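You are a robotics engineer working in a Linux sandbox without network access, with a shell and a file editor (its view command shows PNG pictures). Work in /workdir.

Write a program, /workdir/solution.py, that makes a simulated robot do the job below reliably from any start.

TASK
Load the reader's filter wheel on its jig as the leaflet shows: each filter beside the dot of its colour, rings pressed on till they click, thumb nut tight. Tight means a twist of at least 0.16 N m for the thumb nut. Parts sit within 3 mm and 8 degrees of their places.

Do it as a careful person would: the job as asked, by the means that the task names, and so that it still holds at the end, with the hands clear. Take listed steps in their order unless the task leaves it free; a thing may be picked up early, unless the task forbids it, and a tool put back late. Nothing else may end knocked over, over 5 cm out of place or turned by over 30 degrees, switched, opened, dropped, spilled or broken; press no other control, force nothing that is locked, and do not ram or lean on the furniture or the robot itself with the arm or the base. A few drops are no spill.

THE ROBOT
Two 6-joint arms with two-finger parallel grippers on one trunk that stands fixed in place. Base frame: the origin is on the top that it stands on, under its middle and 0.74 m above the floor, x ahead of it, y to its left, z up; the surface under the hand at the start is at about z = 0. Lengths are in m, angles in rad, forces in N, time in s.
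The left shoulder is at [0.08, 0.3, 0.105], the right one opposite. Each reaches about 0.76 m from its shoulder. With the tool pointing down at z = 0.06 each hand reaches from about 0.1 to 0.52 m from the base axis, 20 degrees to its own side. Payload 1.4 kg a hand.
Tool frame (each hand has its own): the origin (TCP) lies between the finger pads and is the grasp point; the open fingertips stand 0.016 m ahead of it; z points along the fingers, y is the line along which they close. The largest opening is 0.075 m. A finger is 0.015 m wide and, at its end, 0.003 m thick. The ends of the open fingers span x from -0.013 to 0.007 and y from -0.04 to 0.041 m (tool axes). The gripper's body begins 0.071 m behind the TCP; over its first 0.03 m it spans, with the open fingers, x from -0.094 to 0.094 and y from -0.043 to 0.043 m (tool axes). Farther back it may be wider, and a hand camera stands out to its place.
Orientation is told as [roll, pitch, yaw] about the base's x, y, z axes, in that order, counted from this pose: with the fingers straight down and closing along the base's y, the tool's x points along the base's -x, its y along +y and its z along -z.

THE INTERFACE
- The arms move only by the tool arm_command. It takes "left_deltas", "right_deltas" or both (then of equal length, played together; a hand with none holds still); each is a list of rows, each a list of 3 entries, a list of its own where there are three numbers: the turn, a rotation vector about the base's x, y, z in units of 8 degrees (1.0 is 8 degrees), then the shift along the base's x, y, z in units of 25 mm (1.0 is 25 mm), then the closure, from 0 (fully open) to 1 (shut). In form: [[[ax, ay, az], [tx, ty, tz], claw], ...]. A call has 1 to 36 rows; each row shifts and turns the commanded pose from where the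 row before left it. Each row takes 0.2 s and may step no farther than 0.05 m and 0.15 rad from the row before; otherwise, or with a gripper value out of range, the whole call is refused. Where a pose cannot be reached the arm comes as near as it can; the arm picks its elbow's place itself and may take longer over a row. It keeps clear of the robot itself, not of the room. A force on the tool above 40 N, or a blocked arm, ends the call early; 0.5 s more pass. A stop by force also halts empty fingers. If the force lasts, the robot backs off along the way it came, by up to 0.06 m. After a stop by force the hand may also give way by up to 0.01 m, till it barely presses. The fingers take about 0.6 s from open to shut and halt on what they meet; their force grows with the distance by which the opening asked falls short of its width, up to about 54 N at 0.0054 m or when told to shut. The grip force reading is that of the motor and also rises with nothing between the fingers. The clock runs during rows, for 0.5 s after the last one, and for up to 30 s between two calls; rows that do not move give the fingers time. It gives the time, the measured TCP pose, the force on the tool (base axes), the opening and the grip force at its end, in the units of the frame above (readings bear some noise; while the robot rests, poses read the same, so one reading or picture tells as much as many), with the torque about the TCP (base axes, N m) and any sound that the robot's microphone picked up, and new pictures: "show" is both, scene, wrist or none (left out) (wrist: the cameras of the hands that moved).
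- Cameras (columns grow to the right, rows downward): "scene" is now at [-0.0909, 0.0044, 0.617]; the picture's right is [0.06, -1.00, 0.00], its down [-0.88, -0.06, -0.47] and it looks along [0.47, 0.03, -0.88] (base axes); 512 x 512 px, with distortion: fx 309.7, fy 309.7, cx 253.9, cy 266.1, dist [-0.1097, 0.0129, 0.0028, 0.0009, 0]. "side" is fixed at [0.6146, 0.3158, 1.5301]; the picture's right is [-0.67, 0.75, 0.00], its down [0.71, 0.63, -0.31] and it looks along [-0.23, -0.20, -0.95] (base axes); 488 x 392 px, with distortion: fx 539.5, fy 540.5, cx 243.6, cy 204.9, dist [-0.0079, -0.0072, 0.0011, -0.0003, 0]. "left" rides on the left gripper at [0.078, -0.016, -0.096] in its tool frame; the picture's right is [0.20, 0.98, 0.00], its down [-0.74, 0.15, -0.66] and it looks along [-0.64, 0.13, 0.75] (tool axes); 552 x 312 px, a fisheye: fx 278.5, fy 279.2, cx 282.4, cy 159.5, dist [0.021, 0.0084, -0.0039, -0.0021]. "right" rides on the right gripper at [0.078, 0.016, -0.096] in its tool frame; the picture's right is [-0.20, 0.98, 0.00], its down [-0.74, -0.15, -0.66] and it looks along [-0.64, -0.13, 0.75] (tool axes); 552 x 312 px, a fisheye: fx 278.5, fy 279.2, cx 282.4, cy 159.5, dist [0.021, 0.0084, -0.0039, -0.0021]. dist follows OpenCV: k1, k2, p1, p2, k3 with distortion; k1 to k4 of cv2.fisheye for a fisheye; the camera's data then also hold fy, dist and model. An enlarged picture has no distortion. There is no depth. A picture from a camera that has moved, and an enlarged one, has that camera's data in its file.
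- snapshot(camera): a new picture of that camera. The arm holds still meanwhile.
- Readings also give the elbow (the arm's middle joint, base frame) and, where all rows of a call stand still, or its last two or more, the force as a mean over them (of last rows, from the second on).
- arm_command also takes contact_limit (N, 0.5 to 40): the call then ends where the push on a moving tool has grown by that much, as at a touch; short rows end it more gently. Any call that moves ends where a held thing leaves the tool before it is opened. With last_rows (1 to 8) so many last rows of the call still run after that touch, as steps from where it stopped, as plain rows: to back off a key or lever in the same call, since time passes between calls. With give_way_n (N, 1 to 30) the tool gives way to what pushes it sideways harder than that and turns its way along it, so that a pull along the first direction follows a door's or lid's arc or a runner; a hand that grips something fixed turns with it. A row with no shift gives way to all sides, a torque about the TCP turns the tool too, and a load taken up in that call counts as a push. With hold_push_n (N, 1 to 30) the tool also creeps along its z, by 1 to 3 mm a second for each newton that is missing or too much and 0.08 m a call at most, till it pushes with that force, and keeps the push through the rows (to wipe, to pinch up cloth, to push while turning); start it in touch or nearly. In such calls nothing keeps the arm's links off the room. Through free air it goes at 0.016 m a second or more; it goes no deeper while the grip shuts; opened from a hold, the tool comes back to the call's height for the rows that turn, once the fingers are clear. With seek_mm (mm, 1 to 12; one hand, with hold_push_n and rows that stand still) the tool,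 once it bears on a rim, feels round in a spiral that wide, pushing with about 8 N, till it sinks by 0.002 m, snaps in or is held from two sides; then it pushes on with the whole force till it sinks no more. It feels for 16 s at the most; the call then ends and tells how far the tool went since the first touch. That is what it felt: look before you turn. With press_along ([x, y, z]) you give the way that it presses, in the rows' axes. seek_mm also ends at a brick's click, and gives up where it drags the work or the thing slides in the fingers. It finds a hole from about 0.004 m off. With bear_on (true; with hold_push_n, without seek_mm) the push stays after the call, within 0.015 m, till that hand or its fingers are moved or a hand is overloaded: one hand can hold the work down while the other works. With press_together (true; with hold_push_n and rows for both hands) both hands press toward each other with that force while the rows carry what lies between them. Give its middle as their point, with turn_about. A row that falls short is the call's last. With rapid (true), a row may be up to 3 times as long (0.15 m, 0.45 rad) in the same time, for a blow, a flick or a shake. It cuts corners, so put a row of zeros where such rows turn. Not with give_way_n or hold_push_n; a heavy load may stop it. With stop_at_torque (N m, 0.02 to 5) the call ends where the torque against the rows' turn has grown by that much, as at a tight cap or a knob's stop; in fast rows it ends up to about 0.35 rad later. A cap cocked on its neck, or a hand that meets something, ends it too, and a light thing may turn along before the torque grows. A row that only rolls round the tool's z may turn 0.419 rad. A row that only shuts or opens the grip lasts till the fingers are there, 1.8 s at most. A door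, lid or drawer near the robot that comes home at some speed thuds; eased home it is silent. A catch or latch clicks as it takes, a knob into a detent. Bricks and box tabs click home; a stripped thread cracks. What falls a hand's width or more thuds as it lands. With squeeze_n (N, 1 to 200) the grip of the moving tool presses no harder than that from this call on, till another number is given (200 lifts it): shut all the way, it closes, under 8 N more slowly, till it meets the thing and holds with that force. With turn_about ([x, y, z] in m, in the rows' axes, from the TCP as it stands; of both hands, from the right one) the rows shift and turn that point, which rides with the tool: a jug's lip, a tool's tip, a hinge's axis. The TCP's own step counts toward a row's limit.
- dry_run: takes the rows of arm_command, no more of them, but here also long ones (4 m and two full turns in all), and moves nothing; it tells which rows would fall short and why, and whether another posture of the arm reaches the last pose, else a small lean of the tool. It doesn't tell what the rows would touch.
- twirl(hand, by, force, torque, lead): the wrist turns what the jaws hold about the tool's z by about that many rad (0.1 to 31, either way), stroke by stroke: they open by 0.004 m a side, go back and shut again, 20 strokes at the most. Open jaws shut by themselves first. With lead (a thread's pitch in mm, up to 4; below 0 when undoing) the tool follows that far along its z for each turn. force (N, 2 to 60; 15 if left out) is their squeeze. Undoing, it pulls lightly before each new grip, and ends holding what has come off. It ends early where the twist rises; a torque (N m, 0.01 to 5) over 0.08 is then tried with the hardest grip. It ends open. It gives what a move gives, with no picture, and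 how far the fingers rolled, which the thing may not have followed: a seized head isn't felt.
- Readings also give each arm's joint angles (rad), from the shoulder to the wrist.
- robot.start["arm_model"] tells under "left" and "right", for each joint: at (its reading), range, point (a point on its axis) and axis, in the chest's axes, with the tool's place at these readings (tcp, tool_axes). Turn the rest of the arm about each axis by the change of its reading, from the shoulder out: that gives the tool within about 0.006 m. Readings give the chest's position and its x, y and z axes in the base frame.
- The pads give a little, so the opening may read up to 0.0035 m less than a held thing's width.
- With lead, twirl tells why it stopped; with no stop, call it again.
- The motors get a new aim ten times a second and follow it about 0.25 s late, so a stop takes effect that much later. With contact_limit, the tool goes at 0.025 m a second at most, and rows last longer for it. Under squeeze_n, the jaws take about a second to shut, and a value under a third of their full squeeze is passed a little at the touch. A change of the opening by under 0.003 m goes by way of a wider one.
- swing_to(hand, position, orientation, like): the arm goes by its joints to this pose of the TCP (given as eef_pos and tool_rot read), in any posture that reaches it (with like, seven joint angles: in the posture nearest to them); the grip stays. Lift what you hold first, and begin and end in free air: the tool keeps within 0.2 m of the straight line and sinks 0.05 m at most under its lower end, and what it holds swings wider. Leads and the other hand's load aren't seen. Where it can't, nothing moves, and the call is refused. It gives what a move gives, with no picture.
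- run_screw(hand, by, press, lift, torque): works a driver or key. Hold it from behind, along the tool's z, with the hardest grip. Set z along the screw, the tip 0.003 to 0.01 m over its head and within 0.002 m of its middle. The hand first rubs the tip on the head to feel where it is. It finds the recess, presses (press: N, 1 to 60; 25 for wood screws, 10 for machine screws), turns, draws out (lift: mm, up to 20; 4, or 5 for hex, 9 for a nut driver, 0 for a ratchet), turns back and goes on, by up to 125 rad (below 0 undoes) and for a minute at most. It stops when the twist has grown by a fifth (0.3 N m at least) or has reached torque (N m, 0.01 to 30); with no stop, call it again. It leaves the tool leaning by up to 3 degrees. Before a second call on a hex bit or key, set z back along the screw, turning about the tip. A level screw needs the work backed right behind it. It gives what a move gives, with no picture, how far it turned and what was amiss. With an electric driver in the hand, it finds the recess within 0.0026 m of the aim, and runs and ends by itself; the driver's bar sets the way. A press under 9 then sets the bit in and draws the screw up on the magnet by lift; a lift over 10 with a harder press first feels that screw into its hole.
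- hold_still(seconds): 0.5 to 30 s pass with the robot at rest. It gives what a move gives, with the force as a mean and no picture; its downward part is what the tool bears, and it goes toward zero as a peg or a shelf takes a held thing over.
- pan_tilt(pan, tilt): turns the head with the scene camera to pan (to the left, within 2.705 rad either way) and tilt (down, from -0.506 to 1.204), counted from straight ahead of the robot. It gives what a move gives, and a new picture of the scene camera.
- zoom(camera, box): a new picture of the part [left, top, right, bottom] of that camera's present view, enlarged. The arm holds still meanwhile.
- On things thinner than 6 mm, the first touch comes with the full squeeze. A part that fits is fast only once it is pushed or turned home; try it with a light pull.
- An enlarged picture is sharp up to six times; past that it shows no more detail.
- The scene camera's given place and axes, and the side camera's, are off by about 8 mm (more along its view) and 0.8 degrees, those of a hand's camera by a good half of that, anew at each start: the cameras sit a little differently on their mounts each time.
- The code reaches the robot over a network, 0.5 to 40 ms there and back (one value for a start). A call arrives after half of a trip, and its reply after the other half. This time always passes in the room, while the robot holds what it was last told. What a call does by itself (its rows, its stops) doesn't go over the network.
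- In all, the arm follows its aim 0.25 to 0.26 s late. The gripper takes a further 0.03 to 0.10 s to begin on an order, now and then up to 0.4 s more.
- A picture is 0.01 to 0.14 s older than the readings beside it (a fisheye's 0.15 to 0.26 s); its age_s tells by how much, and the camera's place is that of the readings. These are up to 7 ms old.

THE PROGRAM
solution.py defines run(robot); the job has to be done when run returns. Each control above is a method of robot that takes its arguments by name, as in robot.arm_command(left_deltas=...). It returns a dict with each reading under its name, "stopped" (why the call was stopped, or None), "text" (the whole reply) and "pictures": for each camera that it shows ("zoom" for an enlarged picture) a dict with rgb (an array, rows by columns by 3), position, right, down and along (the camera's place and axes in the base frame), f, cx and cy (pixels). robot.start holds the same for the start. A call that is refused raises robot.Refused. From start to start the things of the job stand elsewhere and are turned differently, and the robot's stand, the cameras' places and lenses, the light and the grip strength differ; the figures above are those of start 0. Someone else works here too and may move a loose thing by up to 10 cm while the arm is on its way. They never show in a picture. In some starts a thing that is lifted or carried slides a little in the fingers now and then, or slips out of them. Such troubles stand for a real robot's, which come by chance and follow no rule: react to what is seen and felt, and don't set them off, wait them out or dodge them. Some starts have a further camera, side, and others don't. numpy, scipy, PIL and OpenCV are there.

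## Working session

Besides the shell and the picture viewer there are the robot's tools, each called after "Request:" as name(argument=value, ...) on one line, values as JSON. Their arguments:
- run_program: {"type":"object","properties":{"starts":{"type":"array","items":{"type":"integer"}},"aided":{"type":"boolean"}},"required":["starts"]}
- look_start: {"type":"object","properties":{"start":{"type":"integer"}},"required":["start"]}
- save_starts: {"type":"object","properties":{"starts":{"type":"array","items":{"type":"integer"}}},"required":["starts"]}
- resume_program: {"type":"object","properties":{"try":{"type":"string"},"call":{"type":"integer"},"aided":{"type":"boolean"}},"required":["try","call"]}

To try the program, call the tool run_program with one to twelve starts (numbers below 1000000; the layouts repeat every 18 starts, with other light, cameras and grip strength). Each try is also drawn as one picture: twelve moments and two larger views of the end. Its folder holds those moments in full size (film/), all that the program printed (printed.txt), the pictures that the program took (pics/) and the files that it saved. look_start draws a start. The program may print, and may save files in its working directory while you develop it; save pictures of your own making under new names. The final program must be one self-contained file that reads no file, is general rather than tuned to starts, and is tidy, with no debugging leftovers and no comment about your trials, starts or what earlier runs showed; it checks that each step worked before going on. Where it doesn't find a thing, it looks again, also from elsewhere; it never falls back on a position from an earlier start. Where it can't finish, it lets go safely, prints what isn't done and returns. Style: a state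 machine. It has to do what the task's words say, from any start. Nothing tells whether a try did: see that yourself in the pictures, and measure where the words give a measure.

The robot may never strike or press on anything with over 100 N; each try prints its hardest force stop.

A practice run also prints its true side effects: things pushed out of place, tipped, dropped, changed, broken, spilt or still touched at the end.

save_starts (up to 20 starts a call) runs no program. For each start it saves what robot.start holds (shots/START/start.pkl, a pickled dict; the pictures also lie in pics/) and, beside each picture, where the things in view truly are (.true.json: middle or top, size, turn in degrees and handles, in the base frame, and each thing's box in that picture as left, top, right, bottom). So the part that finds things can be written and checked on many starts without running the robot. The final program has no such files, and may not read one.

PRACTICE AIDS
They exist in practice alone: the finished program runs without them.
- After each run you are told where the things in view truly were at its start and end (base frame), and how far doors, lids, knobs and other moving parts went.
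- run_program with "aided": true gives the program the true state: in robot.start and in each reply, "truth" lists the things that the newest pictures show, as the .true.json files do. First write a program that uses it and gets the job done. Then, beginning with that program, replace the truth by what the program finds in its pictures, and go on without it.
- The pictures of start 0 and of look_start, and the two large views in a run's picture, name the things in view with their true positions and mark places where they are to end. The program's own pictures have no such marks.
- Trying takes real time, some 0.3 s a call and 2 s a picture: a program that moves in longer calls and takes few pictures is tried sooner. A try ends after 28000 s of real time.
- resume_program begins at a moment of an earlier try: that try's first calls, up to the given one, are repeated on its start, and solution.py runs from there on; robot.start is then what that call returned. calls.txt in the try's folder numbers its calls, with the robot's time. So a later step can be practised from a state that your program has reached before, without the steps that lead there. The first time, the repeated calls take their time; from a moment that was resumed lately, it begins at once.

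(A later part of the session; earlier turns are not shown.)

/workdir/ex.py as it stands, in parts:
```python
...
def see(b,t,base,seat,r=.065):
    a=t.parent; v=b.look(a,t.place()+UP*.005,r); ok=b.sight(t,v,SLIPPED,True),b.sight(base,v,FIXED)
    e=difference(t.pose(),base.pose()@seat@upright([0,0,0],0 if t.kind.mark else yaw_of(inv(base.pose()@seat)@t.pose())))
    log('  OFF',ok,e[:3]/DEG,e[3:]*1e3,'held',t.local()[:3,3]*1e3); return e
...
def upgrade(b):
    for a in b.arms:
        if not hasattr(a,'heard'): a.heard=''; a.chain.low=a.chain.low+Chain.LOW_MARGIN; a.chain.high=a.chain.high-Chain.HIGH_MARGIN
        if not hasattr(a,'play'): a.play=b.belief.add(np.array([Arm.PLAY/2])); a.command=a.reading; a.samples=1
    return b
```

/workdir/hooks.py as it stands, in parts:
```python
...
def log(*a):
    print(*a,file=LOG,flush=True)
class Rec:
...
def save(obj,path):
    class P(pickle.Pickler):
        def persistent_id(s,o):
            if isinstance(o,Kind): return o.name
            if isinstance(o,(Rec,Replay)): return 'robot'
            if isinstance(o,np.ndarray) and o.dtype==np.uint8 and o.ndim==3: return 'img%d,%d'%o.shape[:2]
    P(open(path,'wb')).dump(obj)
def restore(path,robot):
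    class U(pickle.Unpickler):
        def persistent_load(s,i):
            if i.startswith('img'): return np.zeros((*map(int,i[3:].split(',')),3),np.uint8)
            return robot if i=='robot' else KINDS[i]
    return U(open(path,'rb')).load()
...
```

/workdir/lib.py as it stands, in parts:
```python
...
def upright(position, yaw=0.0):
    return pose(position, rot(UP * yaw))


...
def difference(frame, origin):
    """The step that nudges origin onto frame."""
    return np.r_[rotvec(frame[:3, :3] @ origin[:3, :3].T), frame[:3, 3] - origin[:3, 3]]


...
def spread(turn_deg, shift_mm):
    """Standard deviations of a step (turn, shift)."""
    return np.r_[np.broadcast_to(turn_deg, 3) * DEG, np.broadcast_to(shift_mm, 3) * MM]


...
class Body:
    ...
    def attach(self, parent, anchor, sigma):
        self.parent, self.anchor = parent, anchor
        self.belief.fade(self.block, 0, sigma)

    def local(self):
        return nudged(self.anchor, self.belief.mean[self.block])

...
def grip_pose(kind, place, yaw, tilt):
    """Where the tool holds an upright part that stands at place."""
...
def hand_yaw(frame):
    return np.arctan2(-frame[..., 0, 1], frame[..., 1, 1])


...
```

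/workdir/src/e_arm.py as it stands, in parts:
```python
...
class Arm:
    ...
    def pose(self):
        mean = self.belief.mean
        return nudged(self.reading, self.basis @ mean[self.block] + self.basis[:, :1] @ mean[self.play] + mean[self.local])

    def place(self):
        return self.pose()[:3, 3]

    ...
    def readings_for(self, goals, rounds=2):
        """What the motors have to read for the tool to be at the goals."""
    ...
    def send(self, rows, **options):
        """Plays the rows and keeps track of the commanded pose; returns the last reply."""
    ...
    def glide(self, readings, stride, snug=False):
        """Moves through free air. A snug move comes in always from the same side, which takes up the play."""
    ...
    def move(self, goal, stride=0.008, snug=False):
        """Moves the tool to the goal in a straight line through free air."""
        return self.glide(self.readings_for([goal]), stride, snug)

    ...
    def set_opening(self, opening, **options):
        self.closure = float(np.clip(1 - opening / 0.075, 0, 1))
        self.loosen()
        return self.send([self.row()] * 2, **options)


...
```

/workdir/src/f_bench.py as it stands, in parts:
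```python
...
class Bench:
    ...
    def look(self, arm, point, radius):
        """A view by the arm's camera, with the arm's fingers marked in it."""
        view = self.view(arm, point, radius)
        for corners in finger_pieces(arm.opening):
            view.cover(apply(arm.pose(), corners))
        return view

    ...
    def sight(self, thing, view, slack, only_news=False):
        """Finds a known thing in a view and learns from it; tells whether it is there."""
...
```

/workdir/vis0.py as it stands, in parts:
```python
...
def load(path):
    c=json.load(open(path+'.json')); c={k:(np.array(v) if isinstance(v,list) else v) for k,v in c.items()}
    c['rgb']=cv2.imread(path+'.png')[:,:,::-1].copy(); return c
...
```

```bash
cd /workdir && cat src/e_arm.py src/g_plan.py
```

```text
# ---------------------------------------------------------------- the arms

class Chain:
    """An arm's kinematics, for many postures at once."""

    # How far the joints keep from their ends. A nearly straight arm or a fully bent wrist doesn't follow well.
    LOW_MARGIN = np.array([3, 3, 24, 3, 3, 3]) * DEG
    HIGH_MARGIN = np.array([3, 3, 3, 9, 3, 3]) * DEG

    def __init__(self, model, chest):
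        self.used = [index for index, (low, high) in enumerate(model["range"]) if high > low]
        self.rest = np.array(model["at"])[self.used]
        self.low, self.high = np.array(model["range"])[self.used].T + [self.LOW_MARGIN, -self.HIGH_MARGIN]
        self.points = np.array(model["point"])[self.used] + chest
        self.axes = np.array(model["axis"])[self.used]
        self.axes /= np.linalg.norm(self.axes, axis=1, keepdims=True)
        self.tool = pose(np.add(model["tcp"], chest), Rotation.from_matrix(np.transpose(model["tool_axes"])).as_matrix())
        self.foot = self.points[0] * (1, 1, 0)

    def forward(self, joints):
        """Tool poses (n x 4 x 4) and the tool's step (turn, shift) for each joint (n x 6 x 6)."""
        frames, axes, points = np.tile(np.eye(4), (len(joints), 1, 1)), [], []
        for axis, point, angle in zip(self.axes, self.points, (joints - self.rest).T[..., None, None]):
            axes.append(frames[:, :3, :3] @ axis)
            points.append(frames[:, :3, :3] @ point + frames[:, :3, 3])
            link, cross = np.tile(np.eye(4), (len(joints), 1, 1)), skew(axis)
            link[:, :3, :3] += np.sin(angle) * cross + (1 - np.cos(angle)) * (cross @ cross)
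            link[:, :3, 3] = point - link[:, :3, :3] @ point
            frames = frames @ link
        frames, axes, points = frames @ self.tool, np.stack(axes, 1), np.stack(points, 1)
        return frames, np.concatenate([axes, np.cross(axes, frames[:, None, :3, 3] - points)], 2).transpose(0, 2, 1)

    def azimuth(self, places):
        way = np.asarray(places) - self.foot
        return np.arctan2(way[..., 1], way[..., 0])

    def inverse(self, goals, turn_weight=0.2, beyond=0.0):
        """The joint angles that come nearest to the goals, and the misses in m; beyond widens their range."""
        joints = np.tile(self.rest, (len(goals), 1))
        joints[:, 0] = self.azimuth(goals[:, :3, 3]) * self.axes[0, 2]
        joints[:, 5] = wrap(np.arctan2(-goals[:, 0, 1], goals[:, 1, 1]) - self.azimuth(goals[:, :3, 3])) * self.axes[5, 2]
        low, high, weight = self.low - beyond, self.high + beyond, np.r_[[turn_weight] * 3, 1, 1, 1]
        for _ in range(18):
            joints = np.clip(joints, low, high)
            frames, effect = self.forward(joints)
            turn = Rotation.from_matrix(goals[:, :3, :3] @ frames[:, :3, :3].transpose(0, 2, 1)).as_rotvec()
            miss, effect = np.c_[turn, goals[:, :3, 3] - frames[:, :3, 3]] * weight, effect * weight[:, None]
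            step = self._descend(effect, miss)
            free = ~((joints <= low) & (step < 0) | (joints >= high) & (step > 0))
            step = self._descend(effect * free[:, None], miss)
            joints = joints + step * np.minimum(1, 0.5 / (np.abs(step).max(1, keepdims=True) + 1e-12))
        return np.clip(joints, low, high), np.linalg.norm(miss, axis=1)

    @staticmethod
    def _descend(effect, miss):
        across = effect.transpose(0, 2, 1)
        return np.linalg.solve(across @ effect + 1e-6 * np.eye(6), across @ miss[..., None])[..., 0]


class Arm:
    """One arm. Its poses are where the tool is believed to be, which is not where the motors read it."""

    # Joint offsets, the sag of the four joints that bear weight, and the lean and shift of the foot.
    MODEL_DOUBT = np.r_[[1.8 * DEG] * 6, [1.2 * DEG] * 4, [0.3 * DEG] * 2, [4 * MM] * 3]
    LOCAL_DOUBT = spread(0.3, 0.8)
    PLAY = 0.35 * DEG           # about how far the arm can swing on its foot with the motor at rest
    CAMERA_PLACE = np.array([0.078, -0.016, -0.096])

    def __init__(self, robot, side, belief):
        self.robot, self.side, self.belief = robot, side, belief
        self.chain = Chain(robot.start["arm_model"][side], np.array(robot.start["chest position"]))
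        self.block, self.local = belief.add(self.MODEL_DOUBT), belief.add(self.LOCAL_DOUBT)
        self.play = belief.add(np.array([self.PLAY / 2]))
        self.reading, self.closure, self.heard = None, 0.0, ""
        self.take(robot.start)
        self.command, self.samples = self.reading, 1
        self.lens = robot.start["pictures"][side]
        mount = pose(self.CAMERA_PLACE * (1, 1 if side == "left" else -1, 1),
                     self.reading[:3, :3].T @ camera_pose(self.lens)[:3, :3])
        self.camera = Body(belief, self, mount, spread(0.5, 4))

    def take(self, reply):
        """Takes over the readings of a reply."""
        reading = pose(reply[f"{self.side}_eef_pos"],
                       Rotation.from_euler("xyz", reply[f"{self.side}_tool_rot"]).as_matrix() @ TOOL_DOWN)
        if self.reading is not None:
            step = difference(reading, self.reading)
            way = norm(step[3:]) + 0.15 * norm(step[:3])
            if way > 0.2 * MM:
                self.belief.fade(self.local, 0.96 * np.exp(-way / 0.25), self.LOCAL_DOUBT)
        self.reading, self.joints = reading, np.array(reply[f"{self.side}_joint angles"])[self.chain.used]
        self.opening, self.force = reply[f"{self.side}_opening"], np.array(reply[f"{self.side}_wrist_force"])
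        self.basis = self._basis(self.joints[None])[0]
        self.heard += str(reply.get("heard", ""))
        return reply

    def _basis(self, joints):
        """How the model's errors move the tool in each posture: n x 6 x errors."""
        frames, effect = self.chain.forward(joints)
        lever = frames[:, :3, :3] @ (-0.044, 0, -0.13)
        load = -(effect[:, 5] + effect[:, 0] * lever[:, 1:2] - effect[:, 1] * lever[:, 0:1]) / 0.3
        foot = np.array([carried(frame[:3, 3] - self.chain.foot) for frame in frames])[:, :, [0, 1, 3, 4, 5]]
        return np.concatenate([effect, (effect * load[:, None])[:, :, 1:5], foot], axis=2)

    def pose(self):
        mean = self.belief.mean
        return nudged(self.reading, self.basis @ mean[self.block] + self.basis[:, :1] @ mean[self.play] + mean[self.local])

    def place(self):
        return self.pose()[:3, 3]

    def effect(self, point):
        out, lever = np.zeros((6, len(self.belief.mean))), carried(point - self.place())
        out[:, self.block], out[:, self.play], out[:, self.local] = lever @ self.basis, lever @ self.basis[:, :1], lever
        return out

    def errors(self, joints):
        """The steps from what the motors read to where the tool is, in these postures."""
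        return self._basis(joints) @ self.belief.mean[self.block] + self.belief.mean[self.local]

    def readings_for(self, goals, rounds=2):
        """What the motors have to read for the tool to be at the goals."""
        goals = readings = np.array(goals)
        for _ in range(rounds):
            error = self.errors(self.chain.inverse(readings, beyond=0.25)[0])
            readings = goals.copy()
            readings[:, :3, :3] = Rotation.from_rotvec(-error[:, :3]).as_matrix() @ goals[:, :3, :3]
            readings[:, :3, 3] -= error[:, 3:]
        return readings

    def rows(self, readings, stride):
        """Rows that lead on from the last command through the readings, stride at most at a time."""
        rows, last = [], self.command
        for reading in readings:
            step = difference(reading, last)
            count = int(max(norm(step[3:]) / stride, norm(step[:3]) / min(0.14, 6 * stride))) + 1
            rows += [self.row(step / count)] * count
            last = reading
        return rows

    def row(self, step=np.zeros(6)):
        return [(step[:3] / (8 * DEG)).tolist(), (step[3:] / 0.025).tolist(), self.closure]

    def send(self, rows, **options):
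        """Plays the rows and keeps track of the commanded pose; returns the last reply."""
        for first in range(0, len(rows), 36):
            batch = rows[first:first + 36]
            reply = self.take(self.robot.arm_command(**{f"{self.side}_deltas": batch}, show="none", **options))
            if reply["stopped"] or fell_short(reply) or "hold_push_n" in options:
                self.lose_track()
                return reply
            for turn, shift, _ in batch:
                self.command = nudged(self.command, np.r_[np.multiply(turn, 8 * DEG), np.multiply(shift, 0.025)])
        return reply

    def lose_track(self):
        """After a move that the robot steered by itself, the reading is the best guess of the command."""
        self.command, self.samples = self.reading, 1
        self.loosen()

    def loosen(self):
        """The foot's joint may now be anywhere within its play."""
        self.belief.fade(self.play, 0, np.array([self.PLAY / 2]))
        self.belief.mean[self.play] = self.PLAY / 3

    def glide(self, readings, stride, snug=False):
        """Moves through free air. A snug move comes in always from the same side, which takes up the play."""
        end, swing = readings[-1], self.joints[0]
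        if snug:
            about = pose(self.chain.foot) @ pose(rotation=rot(-2.2 * self.PLAY * self.chain.axes[0])) @ pose(-self.chain.foot)
            rows = self.rows([*readings[:-1], about @ end], stride) + [self.row()]
            rows += [self.row(difference(end, about @ end) / 3)] * 3
        else:
            rows = self.rows(readings, stride)
        reply = self.send(rows + [self.row()] * 2)
        if reply["stopped"] or fell_short(reply):
            return False
        self.samples = min(self.samples + 1, 3)
        self.command = nudged(self.command, difference(self.reading, self.command) / self.samples)
        if snug:
            self.belief.fade(self.play, 0, np.array([self.PLAY / 10]))
        elif abs(self.joints[0] - swing) > self.PLAY / 2:
            self.loosen()
        return True

    def move(self, goal, stride=0.008, snug=False):
        """Moves the tool to the goal in a straight line through free air."""
        return self.glide(self.readings_for([goal]), stride, snug)

    def lower(self, depth, stride=0.003):
        """Goes straight down by depth, softly, whether or not something is in the way."""
        return self.send(self.rows([raised(self.command, -depth)], stride) + [self.row()] * 2)

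    def set_opening(self, opening, **options):
        self.closure = float(np.clip(1 - opening / 0.075, 0, 1))
        self.loosen()
        return self.send([self.row()] * 2, **options)


def fell_short(reply):
    return any("out of reach" in key for key in reply)


def camera_pose(picture):
    axes = np.transpose([picture["right"], picture["down"], picture["along"]])
    return pose(picture["position"], Rotation.from_matrix(axes).as_matrix())


def lens_pixel(lens, point):
    """Where a point, given in the camera's frame, shows in its plain picture."""
    flat, depth = point[:2], max(point[2], 1e-3)
    k = lens.get("dist", np.zeros(5))
    if lens.get("model") == "fisheye":
        angle = np.arctan2(norm(flat), depth)
        flat = flat / (norm(flat) + 1e-9) * angle * np.polyval([*k[::-1], 1], angle ** 2)
    else:
        flat = flat / depth * np.polyval([k[1], k[0], 1], min(norm(flat / depth) ** 2, 2))
    return lens["f"] * flat + (lens["cx"], lens["cy"])
# ---------------------------------------------------------------- choosing grips and ways

YAWS = np.arange(-180, 180, 10) * DEG
TILTS = np.arange(-8, 37, 4) * DEG
APPROACH = 0.028                # the hand comes straight down on a part from this height
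OPEN_PLAY, RELEASE_PLAY = 0.013, 0.006


def grip_pose(kind, place, yaw, tilt):
    """Where the tool holds an upright part that stands at place."""
    rotation = tool_rotation(yaw, tilt)
    position = place - rotation @ (-0.001, 0, 0.012)
    lowest = min((rotation @ (x, 0, 0.016))[2] for x in (-0.007, 0.005))
    position[2] = place[2] + kind.height - kind.bite - lowest
    return pose(position, rotation)


def hand_yaw(frame):
    return np.arctan2(-frame[..., 0, 1], frame[..., 1, 1])


def spread_over(frames, points):
    return np.einsum("nij,kj->nki", frames[:, :3, :3], points) + frames[:, None, :3, 3]


@dataclass
class Plan:
    cost: float
    arm: Arm
    tilt: float
    pick_yaw: float
    put_yaw: float


class Planner:
    def __init__(self, bench):
        self.bench = bench

    def costs(self, arm, frames, lift, opening, thing):
        """How awkward each tool pose is, with the way straight up from it; infinite if it won't do."""
        above = frames.copy()
        above[:, 2, 3] += lift
        cost = np.full(len(frames), np.inf)
        if norm(frames[0, :3, 3] - arm.chain.foot) > 0.66:
            return cost
        readings = arm.readings_for(np.concatenate([frames, above]), 1)
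        joints, miss = arm.chain.inverse(readings)
        room = np.minimum(joints - arm.chain.low, arm.chain.high - joints).min(axis=1).reshape(2, -1).min(axis=0)
        good = (miss.reshape(2, -1) < 0.3 * MM).all(axis=0)
        if good.any():
            points = spread_over(frames[good], hand_points(opening))
            high = points[..., 2].mean(axis=0) > points[..., 2].min() + 0.008
            tips = self.bench.clearance(points[:, ~high], thing) if not high.all() else np.full(good.sum(), 1.0)
            rest = self.bench.clearance(points[:, high], thing)
            twist = np.abs(wrap(hand_yaw(frames[good]) - arm.chain.azimuth(frames[good, :3, 3])))
            cost[good] = (np.where((tips > 0.4 * MM) & (rest > 2.5 * MM), 0, np.inf) + 0.25 * twist
                          + 3 * MM / np.clip(rest, MM, 12 * MM) + 25 * np.maximum(0.22 - room[good], 0) ** 2)
        return cost

    def grips(self, arm, thing, place, lift, play):
        """The cost of holding the thing at place, by yaw and tilt."""
        frames = np.array([grip_pose(thing.kind, place, yaw, tilt) for yaw in YAWS for tilt in TILTS])
        return self.costs(arm, frames, lift, thing.kind.width + play, thing).reshape(len(YAWS), len(TILTS))

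    @staticmethod
    def pair(arm, picks, puts, turn):
        """The best plan from the two tables of costs; turn is by how much the part has to turn, if it matters."""
        total = picks[:, None] + puts[None] + 1.2 * np.abs(TILTS)
        if turn is not None:
            total[np.abs(wrap(YAWS - YAWS[:, None] - turn)) > 5.01 * DEG] = np.inf
        pick, put, tilt = np.unravel_index(total.argmin(), total.shape)
        return Plan(total.min(), arm, TILTS[tilt], YAWS[pick], YAWS[put])

    def direct(self, thing, goal, lift):
        """The best plan to take the thing to the goal pose with one grip."""
        turn = wrap(yaw_of(goal) - yaw_of(thing.pose())) if thing.kind.mark else None
        plans = [self.pair(arm, self.grips(arm, thing, thing.place(), APPROACH, OPEN_PLAY),
                           self.grips(arm, thing, goal[:3, 3], lift, RELEASE_PLAY), turn) for arm in self.bench.arms]
        return min(plans, key=lambda plan: plan.cost)

    def way(self, arm, goal, load=None):
        """Readings along a clear way through the air to the goal, or as near to it as the joints allow."""
        points = hand_points(max(arm.opening, 0.03))
        if load is not None:
            points = np.vstack([points, ring_of_points(load.local(), load.kind.radius, 0)])
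        here, best = arm.pose(), None
        for rise in (0, 0.025, 0.05, 0.08, 0.12, 0.17):
            top = min(here[2, 3], goal[2, 3]) + rise
            stops = [raised(frame, max(top - frame[2, 3], 0)) for frame in (here, goal)] + [goal]
            joints = np.vstack([arm.joints, arm.chain.inverse(arm.readings_for(stops), 0.02)[0]])
            joints = np.vstack([np.linspace(one, two, int(np.abs(two - one).max() / 0.07) + 2)[1:]
                                for one, two in zip(joints, joints[1:])])
            readings = arm.chain.forward(joints)[0]
            frames = np.array([nudged(reading, error) for reading, error in zip(readings, arm.errors(joints))])
            gaps = self.bench.clearance(spread_over(np.concatenate([here[None], frames]), points), load)
            off_ends = np.minimum(*(np.linalg.norm((frames[:, :3, 3] - end[:3, 3])[:, :2], axis=1) for end in (here, goal)))
            wanted = np.minimum(min(gaps[0], gaps[-1]) - MM + 0.25 * off_ends, 0.03)
            spare = (gaps[1:] - wanted).min()
            if best is None or spare > best[0]:
                best = spare, readings
            if spare >= 0:
                break
        return best[1]
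```

```bash
cd /workdir && cat src/f_bench.py ex.py hooks.py solution.py build.py
```

```text
# ---------------------------------------------------------------- the bench: looking, and keeping clear

# How unsure a pose is at first, and how far it may change unnoticed, by where the thing is.
ON_TABLE = spread((0.1, 0.1, 20), (30, 30, 0.2))
PUSHED = spread((0.05, 0.05, 4), (6, 6, 0.1))
GRIPPED = spread((0.5, 1.0, 0.7), (1.0, 0.4, 0.7))
SLIPPED = spread((1, 4, 2), (2, 0.3, 2))
FIXED = spread(0.01, 0.01)
PICTURE_NOISE = np.diag(spread(0.1, 0.12) ** 2)
EDGE_ERROR = 0.12 * MM


class Head:
    """The head with the scene camera."""

    side = "scene"

    def __init__(self, robot, belief):
        self.robot, self.lens = robot, robot.start["pictures"]["scene"]
        self.camera = Body(belief, self, np.eye(4), spread(0.7, (5, 5, 7)))
        self.belief = belief

    def pose(self):
        return camera_pose(self.lens)

    def effect(self, point):
        return np.zeros((6, len(self.belief.mean)))

    def face(self, point):
        way = point - self.pose()[:3, 3]
        tilt = np.clip(np.arctan2(-way[2], norm(way[:2])), 0, 1.2)
        self.lens = self.robot.pan_tilt(pan=float(np.arctan2(way[1], way[0])), tilt=float(tilt))["pictures"]["scene"]

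    def sees(self, point, share=0.75):
        middle = np.array(self.lens["rgb"].shape[1::-1]) / 2
        return (np.abs(lens_pixel(self.lens, apply(inv(self.pose()), point)) - middle) < share * middle).all()


class Bench:
    """All that is known of the table and what stands on it."""

    def __init__(self, robot):
        self.robot, self.belief = robot, Belief()
        self.head = Head(robot, self.belief)
        self.arms = [Arm(robot, side, self.belief) for side in ("left", "right")]
        self.things, self.jig = [], None

    def loose(self, kind, colour=""):
        return [thing for thing in self.things if thing.parent is None and thing.kind is kind and thing.colour == colour]

    def view(self, owner, point, radius):
        """An enlarged picture of what lies within radius of point, by the head's or a hand's camera."""
        lens, local = owner.lens, apply(inv(owner.camera.pose()), point)
        size = np.array(lens["rgb"].shape[1::-1])
        half = np.clip(lens["f"] * np.arctan(radius / norm(local)), size[0] / 12, size[0] / 2.5)
        keep = np.minimum(half, size / 2)
        middle = np.clip(lens_pixel(lens, local), keep, size - keep)
        box = np.r_[np.maximum(middle - half, 0), np.minimum(middle + half, size)].astype(int)
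        return View(self.robot.zoom(camera=owner.side, box=box.tolist())["pictures"]["zoom"], owner.camera)

    def look(self, arm, point, radius):
        """A view by the arm's camera, with the arm's fingers marked in it."""
        view = self.view(arm, point, radius)
        for corners in finger_pieces(arm.opening):
            view.cover(apply(arm.pose(), corners))
        return view

    def match(self, body, shape, view, slack):
        """Looks for a body's shape in a view; slack is how far it may have moved."""
        view.pose, guess, axes = view.camera.pose(), body.pose(), turned(body.base())
        effect = body.effect(guess[:3, 3]) - view.camera.effect(guess[:3, 3])
        doubt = effect @ self.belief.cov @ effect.T + axes @ np.diag(slack ** 2) @ axes.T + PICTURE_NOISE
        hidden = self.screen(view, body)
        first = Matcher(view, shape, guess, doubt, hidden).best()
        if first is None or first.share > 0.65:
            return first
        second = Matcher(view, shape, guess, doubt + np.diag(spread(0.6, 2) ** 2), hidden).best()
        return second if second is not None and second.share > first.share + 0.05 else first

    def screen(self, view, body):
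        """A test for which points the things other than body hide from the view."""
        eye, place = view.pose[:3, 3], body.place()
        others = [(thing.kind.shape, inv(thing.pose())) for thing in self.things
                  if thing is not body and norm(thing.place() - place) < 0.22]

        def hidden(points):
            out = np.zeros(len(points), bool)
            for shape, frame in others:
                out |= shape.hides(apply(frame, points), apply(frame, eye), 0.6 * MM)
            return out
        return hidden

    def learn(self, body, view, match, slack, only_news=False):
        """Takes a match into the belief. One that surprises is put down to the body's having moved."""
        origin = body.place()
        effect = body.effect(origin) - view.camera.effect(origin)
        miss, noise = difference(match.pose, body.pose()) + match.rest, match.noise + PICTURE_NOISE
        if isinstance(body, Thing):
            blur, ray = EDGE_ERROR / body.kind.radius, origin - view.pose[:3, 3]
            noise[:3, :3] += np.eye(3) * (2 * blur) ** 2
            noise[3:, 3:] += np.outer(ray, ray) * (blur / 2) ** 2
        if self.belief.surprise(effect, miss, noise) > 20:
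            self.belief.widen(body.block, slack)
        elif only_news:
            return
        if self.belief.surprise(effect, miss, noise) > 20 and isinstance(view.camera.parent, Arm):
            self.belief.widen(view.camera.parent.local, 1.5 * Arm.LOCAL_DOUBT)
        self.belief.update(effect, miss, noise)

    def sight(self, thing, view, slack, only_news=False):
        """Finds a known thing in a view and learns from it; tells whether it is there."""
        match = self.match(thing, thing.kind.shape, view, slack)
        if match is None or match.share < thing.kind.least_share or match.count < 30:
            return False
        if thing.parent is None and thing.kind is not JIG and colour_name(view, thing.kind, match.pose) != thing.colour:
            return False
        self.learn(thing, view, match, slack, only_news)
        return True

    def calibrate(self, arm):
        """Finds how the arm's camera sits by where it shows the fingers."""
        fingers = Body(self.belief, arm, np.eye(4), FIXED)
        view = self.view(arm, apply(arm.pose(), (0, 0, 0.004)), 0.058)
        match = self.match(fingers, fingers_shape(arm.opening), view, FIXED)
        if match is None or match.share < 0.6:
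            return False
        self.learn(fingers, view, match, FIXED)
        return True

    def vacant(self, place, radius):
        """Whether something of that radius could stand at place, going by what is known."""
        if self.jig is not None:
            x, y, _ = apply(inv(self.jig.pose()), place)
            if (abs(x) < 0.075 + radius / 2 and abs(y) < 0.085 + radius / 2) or (x < -0.15 and abs(y) < 0.24):
                return False
        return all(norm((thing.place() - place)[:2]) > thing.kind.radius + radius - 0.006
                   for thing in self.things if thing.parent is None and thing.kind is not JIG)

    def scan(self, view, middle, reach, kinds):
        """Adds the things of these kinds that a view shows on the table within reach of middle."""
        found = []
        for kind in kinds:
            doubt = np.diag(spread((0.5, 0.5, 2), (3, 3, 2)) ** 2)
            for spot in spots(view, kind, middle, reach):
                frame = upright([*spot, 0])
                if not self.vacant(frame[:3, 3], kind.radius) or colour_name(view, kind, frame) is None:
                    continue
                if kind.mark:
                    frame = upright([*spot, 0], direction(view, kind, spot))
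                match = Matcher(view, kind.shape, frame, doubt).best()
                if match is not None and match.share > 0.62 and match.count > 30:
                    found.append((match, kind, colour_name(view, kind, match.pose)))
        for match, kind, colour in sorted(found, key=lambda entry: -entry[0].share):
            place = match.pose[:3, 3] * (1, 1, 0)
            if colour is not None and self.vacant(place, kind.radius):
                self.things.append(Thing(self.belief, kind, colour, upright(place, yaw_of(match.pose)), ON_TABLE))
                self.learn(self.things[-1], view, match, FIXED)

    def clearance(self, points, ignored=None):
        """The least distance to the table and all on it for each set of points (sets x points x 3)."""
        def to_block(sideways, above):
            return np.where((sideways > 0) & (above > 0), np.hypot(sideways, above), np.maximum(sideways, above))

        def to_cylinder(place, radius, height):
            return to_block(np.hypot(points[..., 0] - place[0], points[..., 1] - place[1]) - radius,
                            points[..., 2] - place[2] - height)

        x, y, z = np.moveaxis(apply(inv(self.jig.pose()), points), -1, 0)
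        plate = to_block(np.maximum(np.abs(x) - 0.08, np.abs(y) - 0.09), z - 0.008)
        leaflet = np.maximum.reduce([0.87 * (x + 0.135 + 0.55 * z), np.abs(y) - 0.22, z - 0.27])
        gaps = [z, plate, leaflet, to_cylinder(np.zeros(3), 0.06, 0.7)]
        gaps += [to_cylinder(arm.chain.foot, 0.055, 0.12) for arm in self.arms]
        low, high = points.min(axis=(0, 1)) - 0.1, points.max(axis=(0, 1)) + 0.1
        gaps += [to_cylinder(thing.place(), *cylinder) for thing in self.things for cylinder in thing.kind.bulk
                 if thing is not ignored and (low < thing.place()).all() and (thing.place() < high).all()]
        return np.min([gap.min(axis=-1) for gap in gaps], axis=0)
from hooks import *
def travel(b,arm,goal,load=None,snug=True):
    return arm.glide(Planner(b).way(arm,goal,load),.035,snug)
def park(b,a):
    az=(80 if a.side=='left' else -80)*DEG
    goal=pose(a.chain.foot+.24*heading(az)+UP*.2,tool_rotation(az,15*DEG))
    mid=pose(a.chain.foot+.3*heading(az*0)+UP*.2,tool_rotation(0,25*DEG))
    up=a.chain.inverse(np.array([raised(a.reading,.07),mid,goal]),.03)[0]
    path=np.vstack([np.linspace(a.joints,up[0],3),np.linspace(up[0],up[1],12),np.linspace(up[1],up[2],14)])
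    a.glide(a.chain.forward(path)[0][1:],.04)
def survey(robot):
    b=Bench(robot)
    for a in b.arms:
        log('calib',b.calibrate(a)); park(b,a)
    h=b.head; C=h.pose(); mid=C[:3,3]-C[:3,2]*C[2,3]/C[2,2]
    v=b.view(h,mid+[.1,0,0],.45); b.scan(v,mid+[.1,0,0],.45,[JIG])
    b.jig=b.loose(JIG)[0]; b.sight(b.jig,b.view(h,b.jig.place(),.13),PUSHED)
    c=b.jig.place()
    for dy in (0,-.25,.25):
        for dx in (-.18,.06):
            p=c+[dx,dy,0]
            if not h.sees(p): h.face(p)
            b.scan(b.view(h,p,.2),p,.2,[WHEEL,COVER,FILTER,RING,NUT])
    for t in b.things: log('FOUND',t.name,t.place()*1e3,round(yaw_of(t.pose())/DEG,1))
    return b
def pick(b,t,plan):
    a=plan.arm; k=t.kind; log('PICK',t.name,a.side,np.array([plan.cost,plan.tilt/DEG,plan.pick_yaw/DEG,plan.put_yaw/DEG]))
    G=lambda:grip_pose(k,t.place(),plan.pick_yaw,plan.tilt)
    a.closure=1-(k.width+OPEN_PLAY)/.075
    for o in b.arms:
        if o is not a and abs(o.chain.azimuth(o.place()))<1.3: park(b,o)
    if a.place()[2]>.16 and abs(a.chain.azimuth(a.place()))>1.2: travel(b,a,pose(a.chain.foot+[.3,0,.2],tool_rotation(0,25*DEG)),snug=False)
    travel(b,a,raised(G(),.07)); log(b.sight(t,b.look(a,t.place()+UP*.01,k.radius+.04),PUSHED))
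    travel(b,a,raised(G(),APPROACH)); log(b.sight(t,b.look(a,t.place()+UP*.01,k.radius+.015),PUSHED))
    a.move(G()); 
    e=difference(G(),a.pose()); log('grip err',e[:3]/DEG,e[3:]*1e3)
    a.set_opening(0)
    loc=inv(a.pose())@t.pose(); log('held',loc[:3,3]*1e3)
    loc[1,3]-=apply(loc,UP*(k.height-k.bite/2))[1]
    t.attach(a,loc,GRIPPED)
    a.move(raised(a.pose(),APPROACH))
    log(b.sight(t,b.look(a,t.place()+UP*.01,k.radius+.01),SLIPPED))
    log('held',t.local()[:3,3]*1e3,'lean',lean_of(t.pose())/DEG)
def goal_for(t,frame,yaw):
    H=frame@inv(t.local())
    if t.kind.mark: return H
    return frame@upright([0,0,0],yaw-hand_yaw(H))@inv(t.local())
def seat_of(i,z): return pose(POCKET_RADIUS*heading(POCKET_ANGLES[i])+UP*z)
def see(b,t,base,seat,r=.065):
    a=t.parent; v=b.look(a,t.place()+UP*.005,r); ok=b.sight(t,v,SLIPPED,True),b.sight(base,v,FIXED)
    e=difference(t.pose(),base.pose()@seat@upright([0,0,0],0 if t.kind.mark else yaw_of(inv(base.pose()@seat)@t.pose())))
    log('  OFF',ok,e[:3]/DEG,e[3:]*1e3,'held',t.local()[:3,3]*1e3); return e
def put(b,t,base,seat,plan,hover,gate,r=.065,tol=.6*MM):
    a=plan.arm; S=lambda:base.pose()@seat
    G=lambda h:goal_for(t,raised(S(),h),plan.put_yaw)
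    travel(b,a,G(hover),t)
    for h in (hover,gate,gate,gate,gate):
        e=see(b,t,base,seat,r)
        if h==gate and norm(e[3:5])<tol: break
        a.move(G(gate),snug=True)
    return e
def upgrade(b):
    for a in b.arms:
        if not hasattr(a,'heard'): a.heard=''; a.chain.low=a.chain.low+Chain.LOW_MARGIN; a.chain.high=a.chain.high-Chain.HIGH_MARGIN
        if not hasattr(a,'play'): a.play=b.belief.add(np.array([Arm.PLAY/2])); a.command=a.reading; a.samples=1
    return b
"""development only: logging, overlays, replay"""
import pickle, numpy as np, cv2, os, time
import lib
from lib import *
np.set_printoptions(suppress=True,linewidth=220,precision=2)
LOG=open('log.txt','a') if os.path.basename(os.getcwd())!='workdir' else None
def log(*a):
    print(*a,file=LOG,flush=True)
class Rec:
    def __init__(s,robot):
        s.r=robot; s.start=robot.start; s.Refused=robot.Refused; s.n=0; s.f=open('calls.pkl','wb'); s.dump('start',{},robot.start)
    def dump(s,n,k,r):
        r=dict(r); r['pictures']={c:{**p,'rgb':cv2.imencode('.png',p['rgb'],[cv2.IMWRITE_PNG_COMPRESSION,1])[1]} for c,p in r.get('pictures',{}).items()}
        pickle.dump((n,k,r),s.f); s.f.flush()
    def __getattr__(s,n):
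        if n.startswith('__'): raise AttributeError(n)
        f=getattr(s.r,n)
        def g(**k):
            r=f(**k); s.n+=1; s.dump(n,k,r); Rec.count=s.n
            return r
        return g
    def __reduce__(s): return (int,())
Rec.count=0
def calls(run):
    out=[]; f=open(run+'/calls.pkl','rb')
    while True:
        try: n,k,r=pickle.load(f)
        except EOFError: return out
        out.append((n,k,r))
def decode(r):
    r=dict(r); r['pictures']={c:{**p,'rgb':cv2.imdecode(p['rgb'],1)} for c,p in r['pictures'].items()}; return r
class Done(Exception): pass
class Replay:
    class Refused(Exception): pass
    def __init__(s,run): s.c=calls(run); s.start=decode(s.c[0][2]); s.n=0
    def __getattr__(s,n):
        if n.startswith('__'): raise AttributeError(n)
        def g(**k):
            s.n+=1; Rec.count=s.n
            if s.n>=len(s.c) or s.c[s.n][0]!=n: raise Done(f'call {s.n} {n}')
            return decode(s.c[s.n][2])
        return g
    def __reduce__(s): return (int,())
OUT='ov'; DRAW=True; _last=[None,None,None]
def overlay(view,m,frame,tag):
    if not DRAW: return
    os.makedirs(OUT,exist_ok=True)
    if _last[0] is not view: _last[:]=view,np.clip(view.image[:,:,::-1]*1.25,0,255).astype(np.uint8).copy(),0
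    im=_last[1]; px,n,_=m.outline(frame)
    if len(px):
        o,c=view.edges_across(px,n,2)
        for (u,v),g in zip(px,(abs(o)<1)&(c>2.5)): cv2.circle(im,(int(u*16),int(v*16)),14,(0,255,0) if g else (0,0,255),-1,cv2.LINE_AA,4)
    _last[2]+=1; cv2.putText(im,tag,(4,16*_last[2]),0,.5,(0,255,255),1,cv2.LINE_AA)
    cv2.imwrite(f'{OUT}/{Rec.count:04d}.jpg',im,[cv2.IMWRITE_JPEG_QUALITY,92])
NAMES={id(k.shape):k.name for k in (JIG,WHEEL,FILTER,RING,COVER,NUT)}
_best=Matcher.best
def best(s):
    m=_best(s); nm=NAMES.get(id(s.shape),'fingers')
    if m is None: log(f'  [{Rec.count}] match {nm} none'); return m
    d=difference(m.pose,s.guess)
    log(f'  [{Rec.count}] match {nm} share {m.share:.2f} n {m.count} at',m.pose[:3,3]*1e3,'d',d[:3]/DEG,d[3:]*1e3,'rest',m.rest[3:]*1e3)
    overlay(s.view,s,m.pose,f'{Rec.count} {nm} {m.share:.2f}')
    return m
Matcher.best=best
KINDS={k.name:k for k in (JIG,WHEEL,FILTER,RING,COVER,NUT)}
def save(obj,path):
    class P(pickle.Pickler):
        def persistent_id(s,o):
            if isinstance(o,Kind): return o.name
            if isinstance(o,(Rec,Replay)): return 'robot'
            if isinstance(o,np.ndarray) and o.dtype==np.uint8 and o.ndim==3: return 'img%d,%d'%o.shape[:2]
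    P(open(path,'wb')).dump(obj)
def restore(path,robot):
    class U(pickle.Unpickler):
        def persistent_load(s,i):
            if i.startswith('img'): return np.zeros((*map(int,i[3:].split(',')),3),np.uint8)
            return robot if i=='robot' else KINDS[i]
    return U(open(path,'rb')).load()
_send=Arm.send
def send(s,rows,**k):
    r=_send(s,rows,**k)
    extra={a:b for a,b in r.items() if 'joints allow' not in a and not a.startswith(('left_','right_')) and a not in ('time_s','text','pictures','stopped','chest position','chest axes','head pan, tilt','truth')}
    log(f'[{Rec.count}] t={r["time_s"]} {s.side} rows {len(rows)}',k,'at',s.place()*1e3,'yaw %.0f lean %.1f'%(hand_yaw(s.pose())/DEG,180-lean_of(s.pose())/DEG),'open %.1f'%(s.opening*1e3),'F',s.force,'M',r[s.side+'_ft_torque'],r['stopped'] or '',extra or '')
    return r
Arm.send=send
import sys
sys.path.insert(0,'/workdir')
from ex import *
def run(robot):
    robot=Rec(robot); robot.n=Rec.count=374; b=upgrade(restore('/workdir/runs/018_start0/ck374.pkl',robot))
    w=[t for t in b.things if t.kind is WHEEL][0]; a=b.arms[0]; t=[t for t in b.things if t.parent is a][0]
    seat=pose([0,0,.0256]); plan=Plan(0,a,0,0,hand_yaw(a.pose()))
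    put(b,t,w,seat,plan,.033,.027,.09)
    a.lower(.009); see(b,t,w,seat,.09)
    a.lower(.018); see(b,t,w,seat,.09)
    a.set_opening(.028+RELEASE_PLAY); t.attach(w,seat,spread((.5,.5,1),(.3,.3,.5)))
    a.move(raised(a.pose(),.03))
    v=b.look(a,t.place()+UP*.01,.09); log('sight',b.sight(w,v,FIXED),b.sight(t,v,SLIPPED)); log('local',(t.local()[:3,3]-seat[:3,3])*1e3,lean_of(t.local())/DEG)
    save(b,f'ck{Rec.count}.pkl')
    t=b.loose(NUT)[0]; seat=pose([0,0,.0426]); P=Planner(b)
    for arm in b.arms:
        c=P.grips(arm,t,(w.pose()@seat)[:3,3],.015,RELEASE_PLAY); log(arm.side,TILTS/DEG); log(np.c_[YAWS/DEG,c][np.isfinite(c).any(1)])
    plan=Plan(0,a,24*DEG,-20*DEG,-10*DEG)
    pick(b,t,plan)
    put(b,t,w,seat,plan,.02,.010,.09)
    save(b,f'ck{Rec.count}.pkl')
    b.look(a,t.place(),.02)
    a.lower(.005); see(b,t,w,seat,.09); b.look(a,t.place(),.02)
    a.send([a.row()]*6,hold_push_n=3,press_along=[0,0,-1]); see(b,t,w,seat,.09); b.look(a,t.place(),.02)
    save(b,f'ck{Rec.count}.pkl')
import sys,glob
parts=[open(f).read().strip('\n') for f in sorted(glob.glob('/workdir/src/*.py'))]
src='\n\n\n'.join(parts)+'\n'
open('/workdir/lib.py','w').write(src)
if len(sys.argv)>1 and sys.argv[1]=='final': open('/workdir/solution.py','w').write(src)
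```

```bash
cd /workdir && ls runs/019_start0 runs/019_start0/pics | head -80; tail -30 runs/019_start0/log.txt | cut -c1-330; cat runs/019_start0/printed.txt | tail -20
```

```text
runs/019_start0:
calls.pkl
calls.txt
ck387.pkl
ck399.pkl
ck406.pkl
film
film.png
log.txt
ov
pics
printed.txt
solution.py

runs/019_start0/pics:
434_zoom.json
434_zoom.png
436_zoom.json
436_zoom.png
438_zoom.json
438_zoom.png
440_zoom.json
440_zoom.png
442_zoom.json
442_zoom.png
445_zoom.json
445_zoom.png
448_zoom.json
448_zoom.png
450_zoom.json
450_zoom.png
454_zoom.json
454_zoom.png
456_zoom.json
456_zoom.png
458_zoom.json
458_zoom.png
459_zoom.json
459_zoom.png
461_zoom.json
461_zoom.png
462_zoom.json
462_zoom.png
464_zoom.json
464_zoom.png
465_zoom.json
465_zoom.png
True
[390] t=735.8 left rows 11 {} at [468.32 163.4   57.33] yaw -20 lean 23.9 open 43.1 F [-2.6  0.5 -0.6] M [0.0, 0.02, 0.02]  
  [391] match nut share 0.64 n 85 at [474.67 160.93   0.58] d [-0.11 -0.35  0.57] [ 0.18 -0.3   0.48] rest [ 0.02 -0.   -0.  ]
  [391] match nut share 0.63 n 84 at [474.83 160.89   0.48] d [-0.22 -0.54  0.1 ] [ 0.34 -0.34  0.37] rest [ 0.01 -0.   -0.  ]
True
[392] t=738.3 left rows 6 {} at [468.62 163.12  29.37] yaw -20 lean 23.8 open 43.1 F [ 0.2 -0.1  1.4] M [-0.03, 0.04, -0.03]  
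grip err [-0.14 -0.18  0.  ] [ 0.43  0.05 -0.6 ]
[393] t=739.4 left rows 2 {} at [468.3  162.73  28.65] yaw -20 lean 23.8 open 28.1 F [-2.3  0.5  0.6] M [-0.02, 0.02, 0.01]  
held [ 5.7   0.66 28.67]
[394] t=741.2 left rows 6 {} at [466.95 162.14  54.96] yaw -20 lean 23.5 open 28.1 F [ 0.4  0.2 -2.7] M [-0.01, -0.02, -0.03]  
  [395] match nut share 0.49 n 40 at [472.5  160.16  27.15] d [-0.16 -0.88 -0.1 ] [-0.29  0.11  0.76] rest [-0.  0.  0.]
  [395] match nut share 0.52 n 42 at [472.48 160.16  27.16] d [-0.19 -0.88 -0.07] [-0.31  0.11  0.76] rest [-0.  0.  0.]
True
held [ 5.53  0.02 28.14] lean 0.2217260087188471
[396] t=746.5 left rows 21 {} at [376.41  25.36 105.21] yaw -10 lean 23.1 open 28.1 F [-0.9  1.7 -1.7] M [-0.04, 0.0, -0.02]  
  [397] match nut share 0.96 n 75 at [383.52  24.89  76.68] d [ 0.36 -0.41 -0.28] [ 0.68 -0.04 -0.47] rest [ 0.03  0.01 -0.02]
  [397] match wheel share 0.83 n 75 at [382.12  26.22  14.62] d [ 0.14  0.46 -0.03] [-0.55  1.24  0.55] rest [-0.03  0.    0.03]
  OFF (True, True) [-0.19 -0.33  0.  ] [ 0.15 -1.16 19.96] held [ 5.54  0.01 28.14]
[398] t=749.0 left rows 8 {} at [376.69  26.22  93.95] yaw -10 lean 23.2 open 28.1 F [ 2.  -0.7 -1.4] M [-0.02, 0.0, 0.0]  
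  [399] match nut share 0.92 n 71 at [383.03  24.98  65.41] d [-0.44 -0.2   0.27] [ 0.4  -0.21 -0.49] rest [-0.   -0.01  0.  ]
  [399] match wheel share 0.76 n 68 at [382.69  25.02  14.33] d [-0.06  0.1  -0.05] [0.01 0.06 0.25] rest [-0.02 -0.    0.02]
  OFF (True, True) [ 0.07 -0.19  0.  ] [-0.33  0.09  9.02] held [ 5.53  0.01 28.14]
[401] t=750.7 left rows 4 {} at [376.85  26.8   91.74] yaw -10 lean 23.5 open 28.1 F [ 2.8 -1.3  3.9] M [0.34, 0.09, 0.0]  
  [402] match nut share 0.94 n 73 at [382.87  25.61  63.49] d [ 0.11 -0.85 -0.17] [-0.03 -0.13 -0.24] rest [-0.01 -0.    0.01]
  [402] match wheel share 0.80 n 70 at [382.53  25.41  13.79] d [-0.05  0.22 -0.04] [-0.16  0.46 -0.29] rest [-0.01  0.01 -0.  ]
  OFF (True, True) [ 0.04 -0.58  0.  ] [0.06 0.33 7.28] held [ 5.54  0.01 28.14]
[404] t=752.9 left rows 6 {'hold_push_n': 3, 'press_along': [0, 0, -1]} at [376.6   26.23  92.43] yaw -10 lean 23.6 open 28.1 F [-0.1 -0.8  1.4] M [0.03, -0.05, 0.04]  
  [405] match nut share 0.96 n 75 at [382.57  25.1   64.23] d [ 0.03 -0.7  -0.1 ] [-0.13 -0.11 -0.19] rest [-0.01 -0.    0.01]
  [405] match wheel share 0.80 n 71 at [382.71  24.92  14.14] d [0.   0.09 0.04] [ 0.02 -0.02  0.06] rest [-0.01  0.    0.01]
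  OFF (True, True) [ 0.14 -0.61  0.  ] [-0.25  0.21  7.7 ] held [ 5.54  0.01 28.14]
```

View /workdir/start0/pics/000_scene.png

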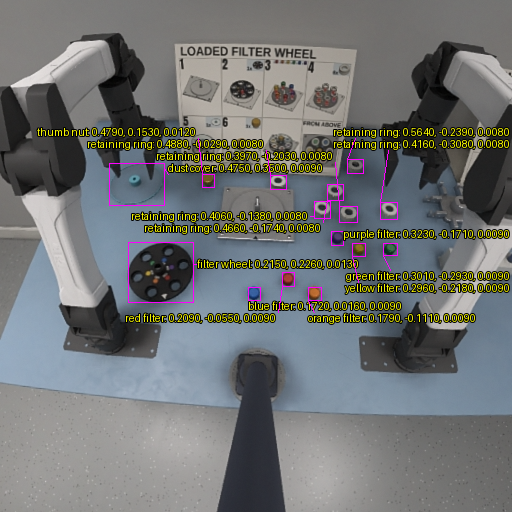

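```bash
cd /workdir && cat >> ex.py <<'EOF'
def truth(r,names=('thumb nut',)):
    for t in r.get('truth',[]):
        if t.get('name') in names: log('   TRUE',{k:v for k,v in t.items() if 'box' not in k})
EOF
python3 - <<'EOF'
import json
d=json.load(open('/workdir/shots/0/pics/000_scene.true.json')) if __import__('os').path.exists('/workdir/shots/0/pics/000_scene.true.json') else None
import glob
print(glob.glob('/workdir/shots/0/*')+glob.glob('/workdir/shots/0/pics/*'))
f=glob.glob('/workdir/shots/0/**/*scene*.true.json',recursive=True)
print(f)
print(open(f[0]).read()[:1500])
import pickle
s=pickle.load(open('/workdir/shots/0/start.pkl','rb'))
print(s['arm_model']['left']['range'])
EOF
```

```text
['/workdir/shots/0/start.pkl', '/workdir/shots/0/pics', '/workdir/shots/0/pics/000_scene.png', '/workdir/shots/0/pics/000_left.json', '/workdir/shots/0/pics/000_left.png', '/workdir/shots/0/pics/000_side.true.json', '/workdir/shots/0/pics/000_scene.json', '/workdir/shots/0/pics/000_scene.true.json', '/workdir/shots/0/pics/000_right.true.json', '/workdir/shots/0/pics/000_right.png', '/workdir/shots/0/pics/000_left.true.json', '/workdir/shots/0/pics/000_side.json', '/workdir/shots/0/pics/000_right.json', '/workdir/shots/0/pics/000_side.png']
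['/workdir/shots/0/pics/000_scene.true.json']
{"time_s": 0.0, "things": [{"name": "filter wheel", "centre": [0.215, 0.226, 0.013], "size": [0.142, 0.146, 0.026], "yaw": -70.0, "tilt": 0, "foot_top_z": [0.0, 0.026], "box": [128, 242, 193, 302]}, {"name": "purple filter", "centre": [0.323, -0.171, 0.009], "size": [0.025, 0.024, 0.017], "yaw": -94.0, "tilt": 0, "foot_top_z": [0.0, 0.017], "box": [331, 231, 343, 245]}, {"name": "blue filter", "centre": [0.172, 0.016, 0.009], "size": [0.025, 0.024, 0.017], "yaw": -176.0, "tilt": 0, "foot_top_z": [0.0, 0.017], "box": [248, 287, 260, 300]}, {"name": "green filter", "centre": [0.301, -0.293, 0.009], "size": [0.025, 0.024, 0.017], "yaw": -134.0, "tilt": 0, "foot_top_z": [0.0, 0.017], "box": [383, 243, 397, 255]}, {"name": "yellow filter", "centre": [0.296, -0.218, 0.009], "size": [0.025, 0.024, 0.017], "yaw": -156.0, "tilt": 0, "foot_top_z": [0.0, 0.017], "box": [352, 243, 365, 256]}, {"name": "orange filter", "centre": [0.179, -0.111, 0.009], "size": [0.025, 0.024, 0.017], "yaw": -31.0, "tilt": 0, "foot_top_z": [0.0, 0.017], "box": [308, 287, 321, 300]}, {"name": "red filter", "centre": [0.209, -0.055, 0.009], "size": [0.025, 0.024, 0.017], "yaw": -135.0, "tilt": 0, "foot_top_z": [0.0, 0.017], "box": [282, 272, 294, 286]}, {"name": "dust cover", "centre": [0.475, 0.35, 0.009], "size": [0.142, 0.142, 0.017], "yaw": 66.0, "tilt": 0, "foot_top_z": [0.0, 0.017], "box": [109, 163, 164, 205]}, {"name": "retaining ring", "centre": [0.406, -0.138, 0.008], "size": [0.039, 0.039, 0.015], 
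[[-2.58309, 3.01942], [-1.53589, 2.05949], [0.0, 0.0], [0.03491, 3.05433], [-1.53589, 1.53589], [0.03491, 3.10669], [-2.05949, 2.05949]]
```

```bash
cd /workdir && cat > solution.py <<'EOF'
import sys
sys.path.insert(0,'/workdir')
from ex import *
def arc(a,place,y0,y1,tilt):
    """rows from the present command round the vertical through place"""
    n=int(abs(y1-y0)/(7*DEG))+1
    H=a.pose(); about=lambda ang:pose(place)@upright([0,0,0],ang)@pose(-place)
    goals=[about(ang)@H for ang in np.linspace(0,y1-y0,n+1)]
    R=a.readings_for(goals)
    return [a.row(difference(q,p)) for p,q in zip(R,R[1:])]
def run(robot):
    robot=Rec(robot); robot.n=Rec.count=406; b=upgrade(restore('/workdir/runs/019_start0/ck406.pkl',robot))
    w=[t for t in b.things if t.kind is WHEEL][0]; a=b.arms[0]; t=[t for t in b.things if t.parent is a][0]
    seat=pose([0,0,.0426]); tilt=24*DEG
    def tr():
        truth(robot.snapshot(camera='scene'),('thumb nut','filter wheel'))
    tr()
    r=a.send(arc(a,t.place(),hand_yaw(a.pose()),-105*DEG,tilt)+[a.row()]*2,hold_push_n=3,press_along=[0,0,-1],stop_at_torque=.2); log(r['text'])
    see(b,t,w,seat,.09); tr()
    for i in range(3):
        h=(inv(w.pose())@t.pose())[2,3]
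        t.attach(w,upright([0,0,h],0),spread((.5,.5,1),(.3,.3,.5)))
        a.set_opening(NUT.width+OPEN_PLAY); tr()
        G=lambda y:grip_pose(NUT,t.place(),y,tilt)
        a.glide(a.readings_for([G(y) for y in np.linspace(hand_yaw(a.pose()),28*DEG,20)]),.035,True)
        v=b.look(a,t.place()+UP*.005,.09); log(b.sight(w,v,FIXED),b.sight(t,v,spread(1,1)),t.local()[:3,3]*1e3)
        e=difference(G(28*DEG),a.pose()); log('grip err',e[:3]/DEG,e[3:]*1e3)
        a.move(G(28*DEG),snug=True)
        e=difference(G(28*DEG),a.pose()); log('grip err',e[:3]/DEG,e[3:]*1e3)
        a.set_opening(0,squeeze_n=20)
        loc=inv(a.pose())@t.pose(); t.attach(a,loc,GRIPPED)
        r=a.send(arc(a,t.place(),hand_yaw(a.pose()),-105*DEG,tilt)+[a.row()]*2,stop_at_torque=.2)
        see(b,t,w,seat,.09); tr()
    save(b,f'ck{Rec.count}.pkl')
EOF
```

```text
(no output)
```

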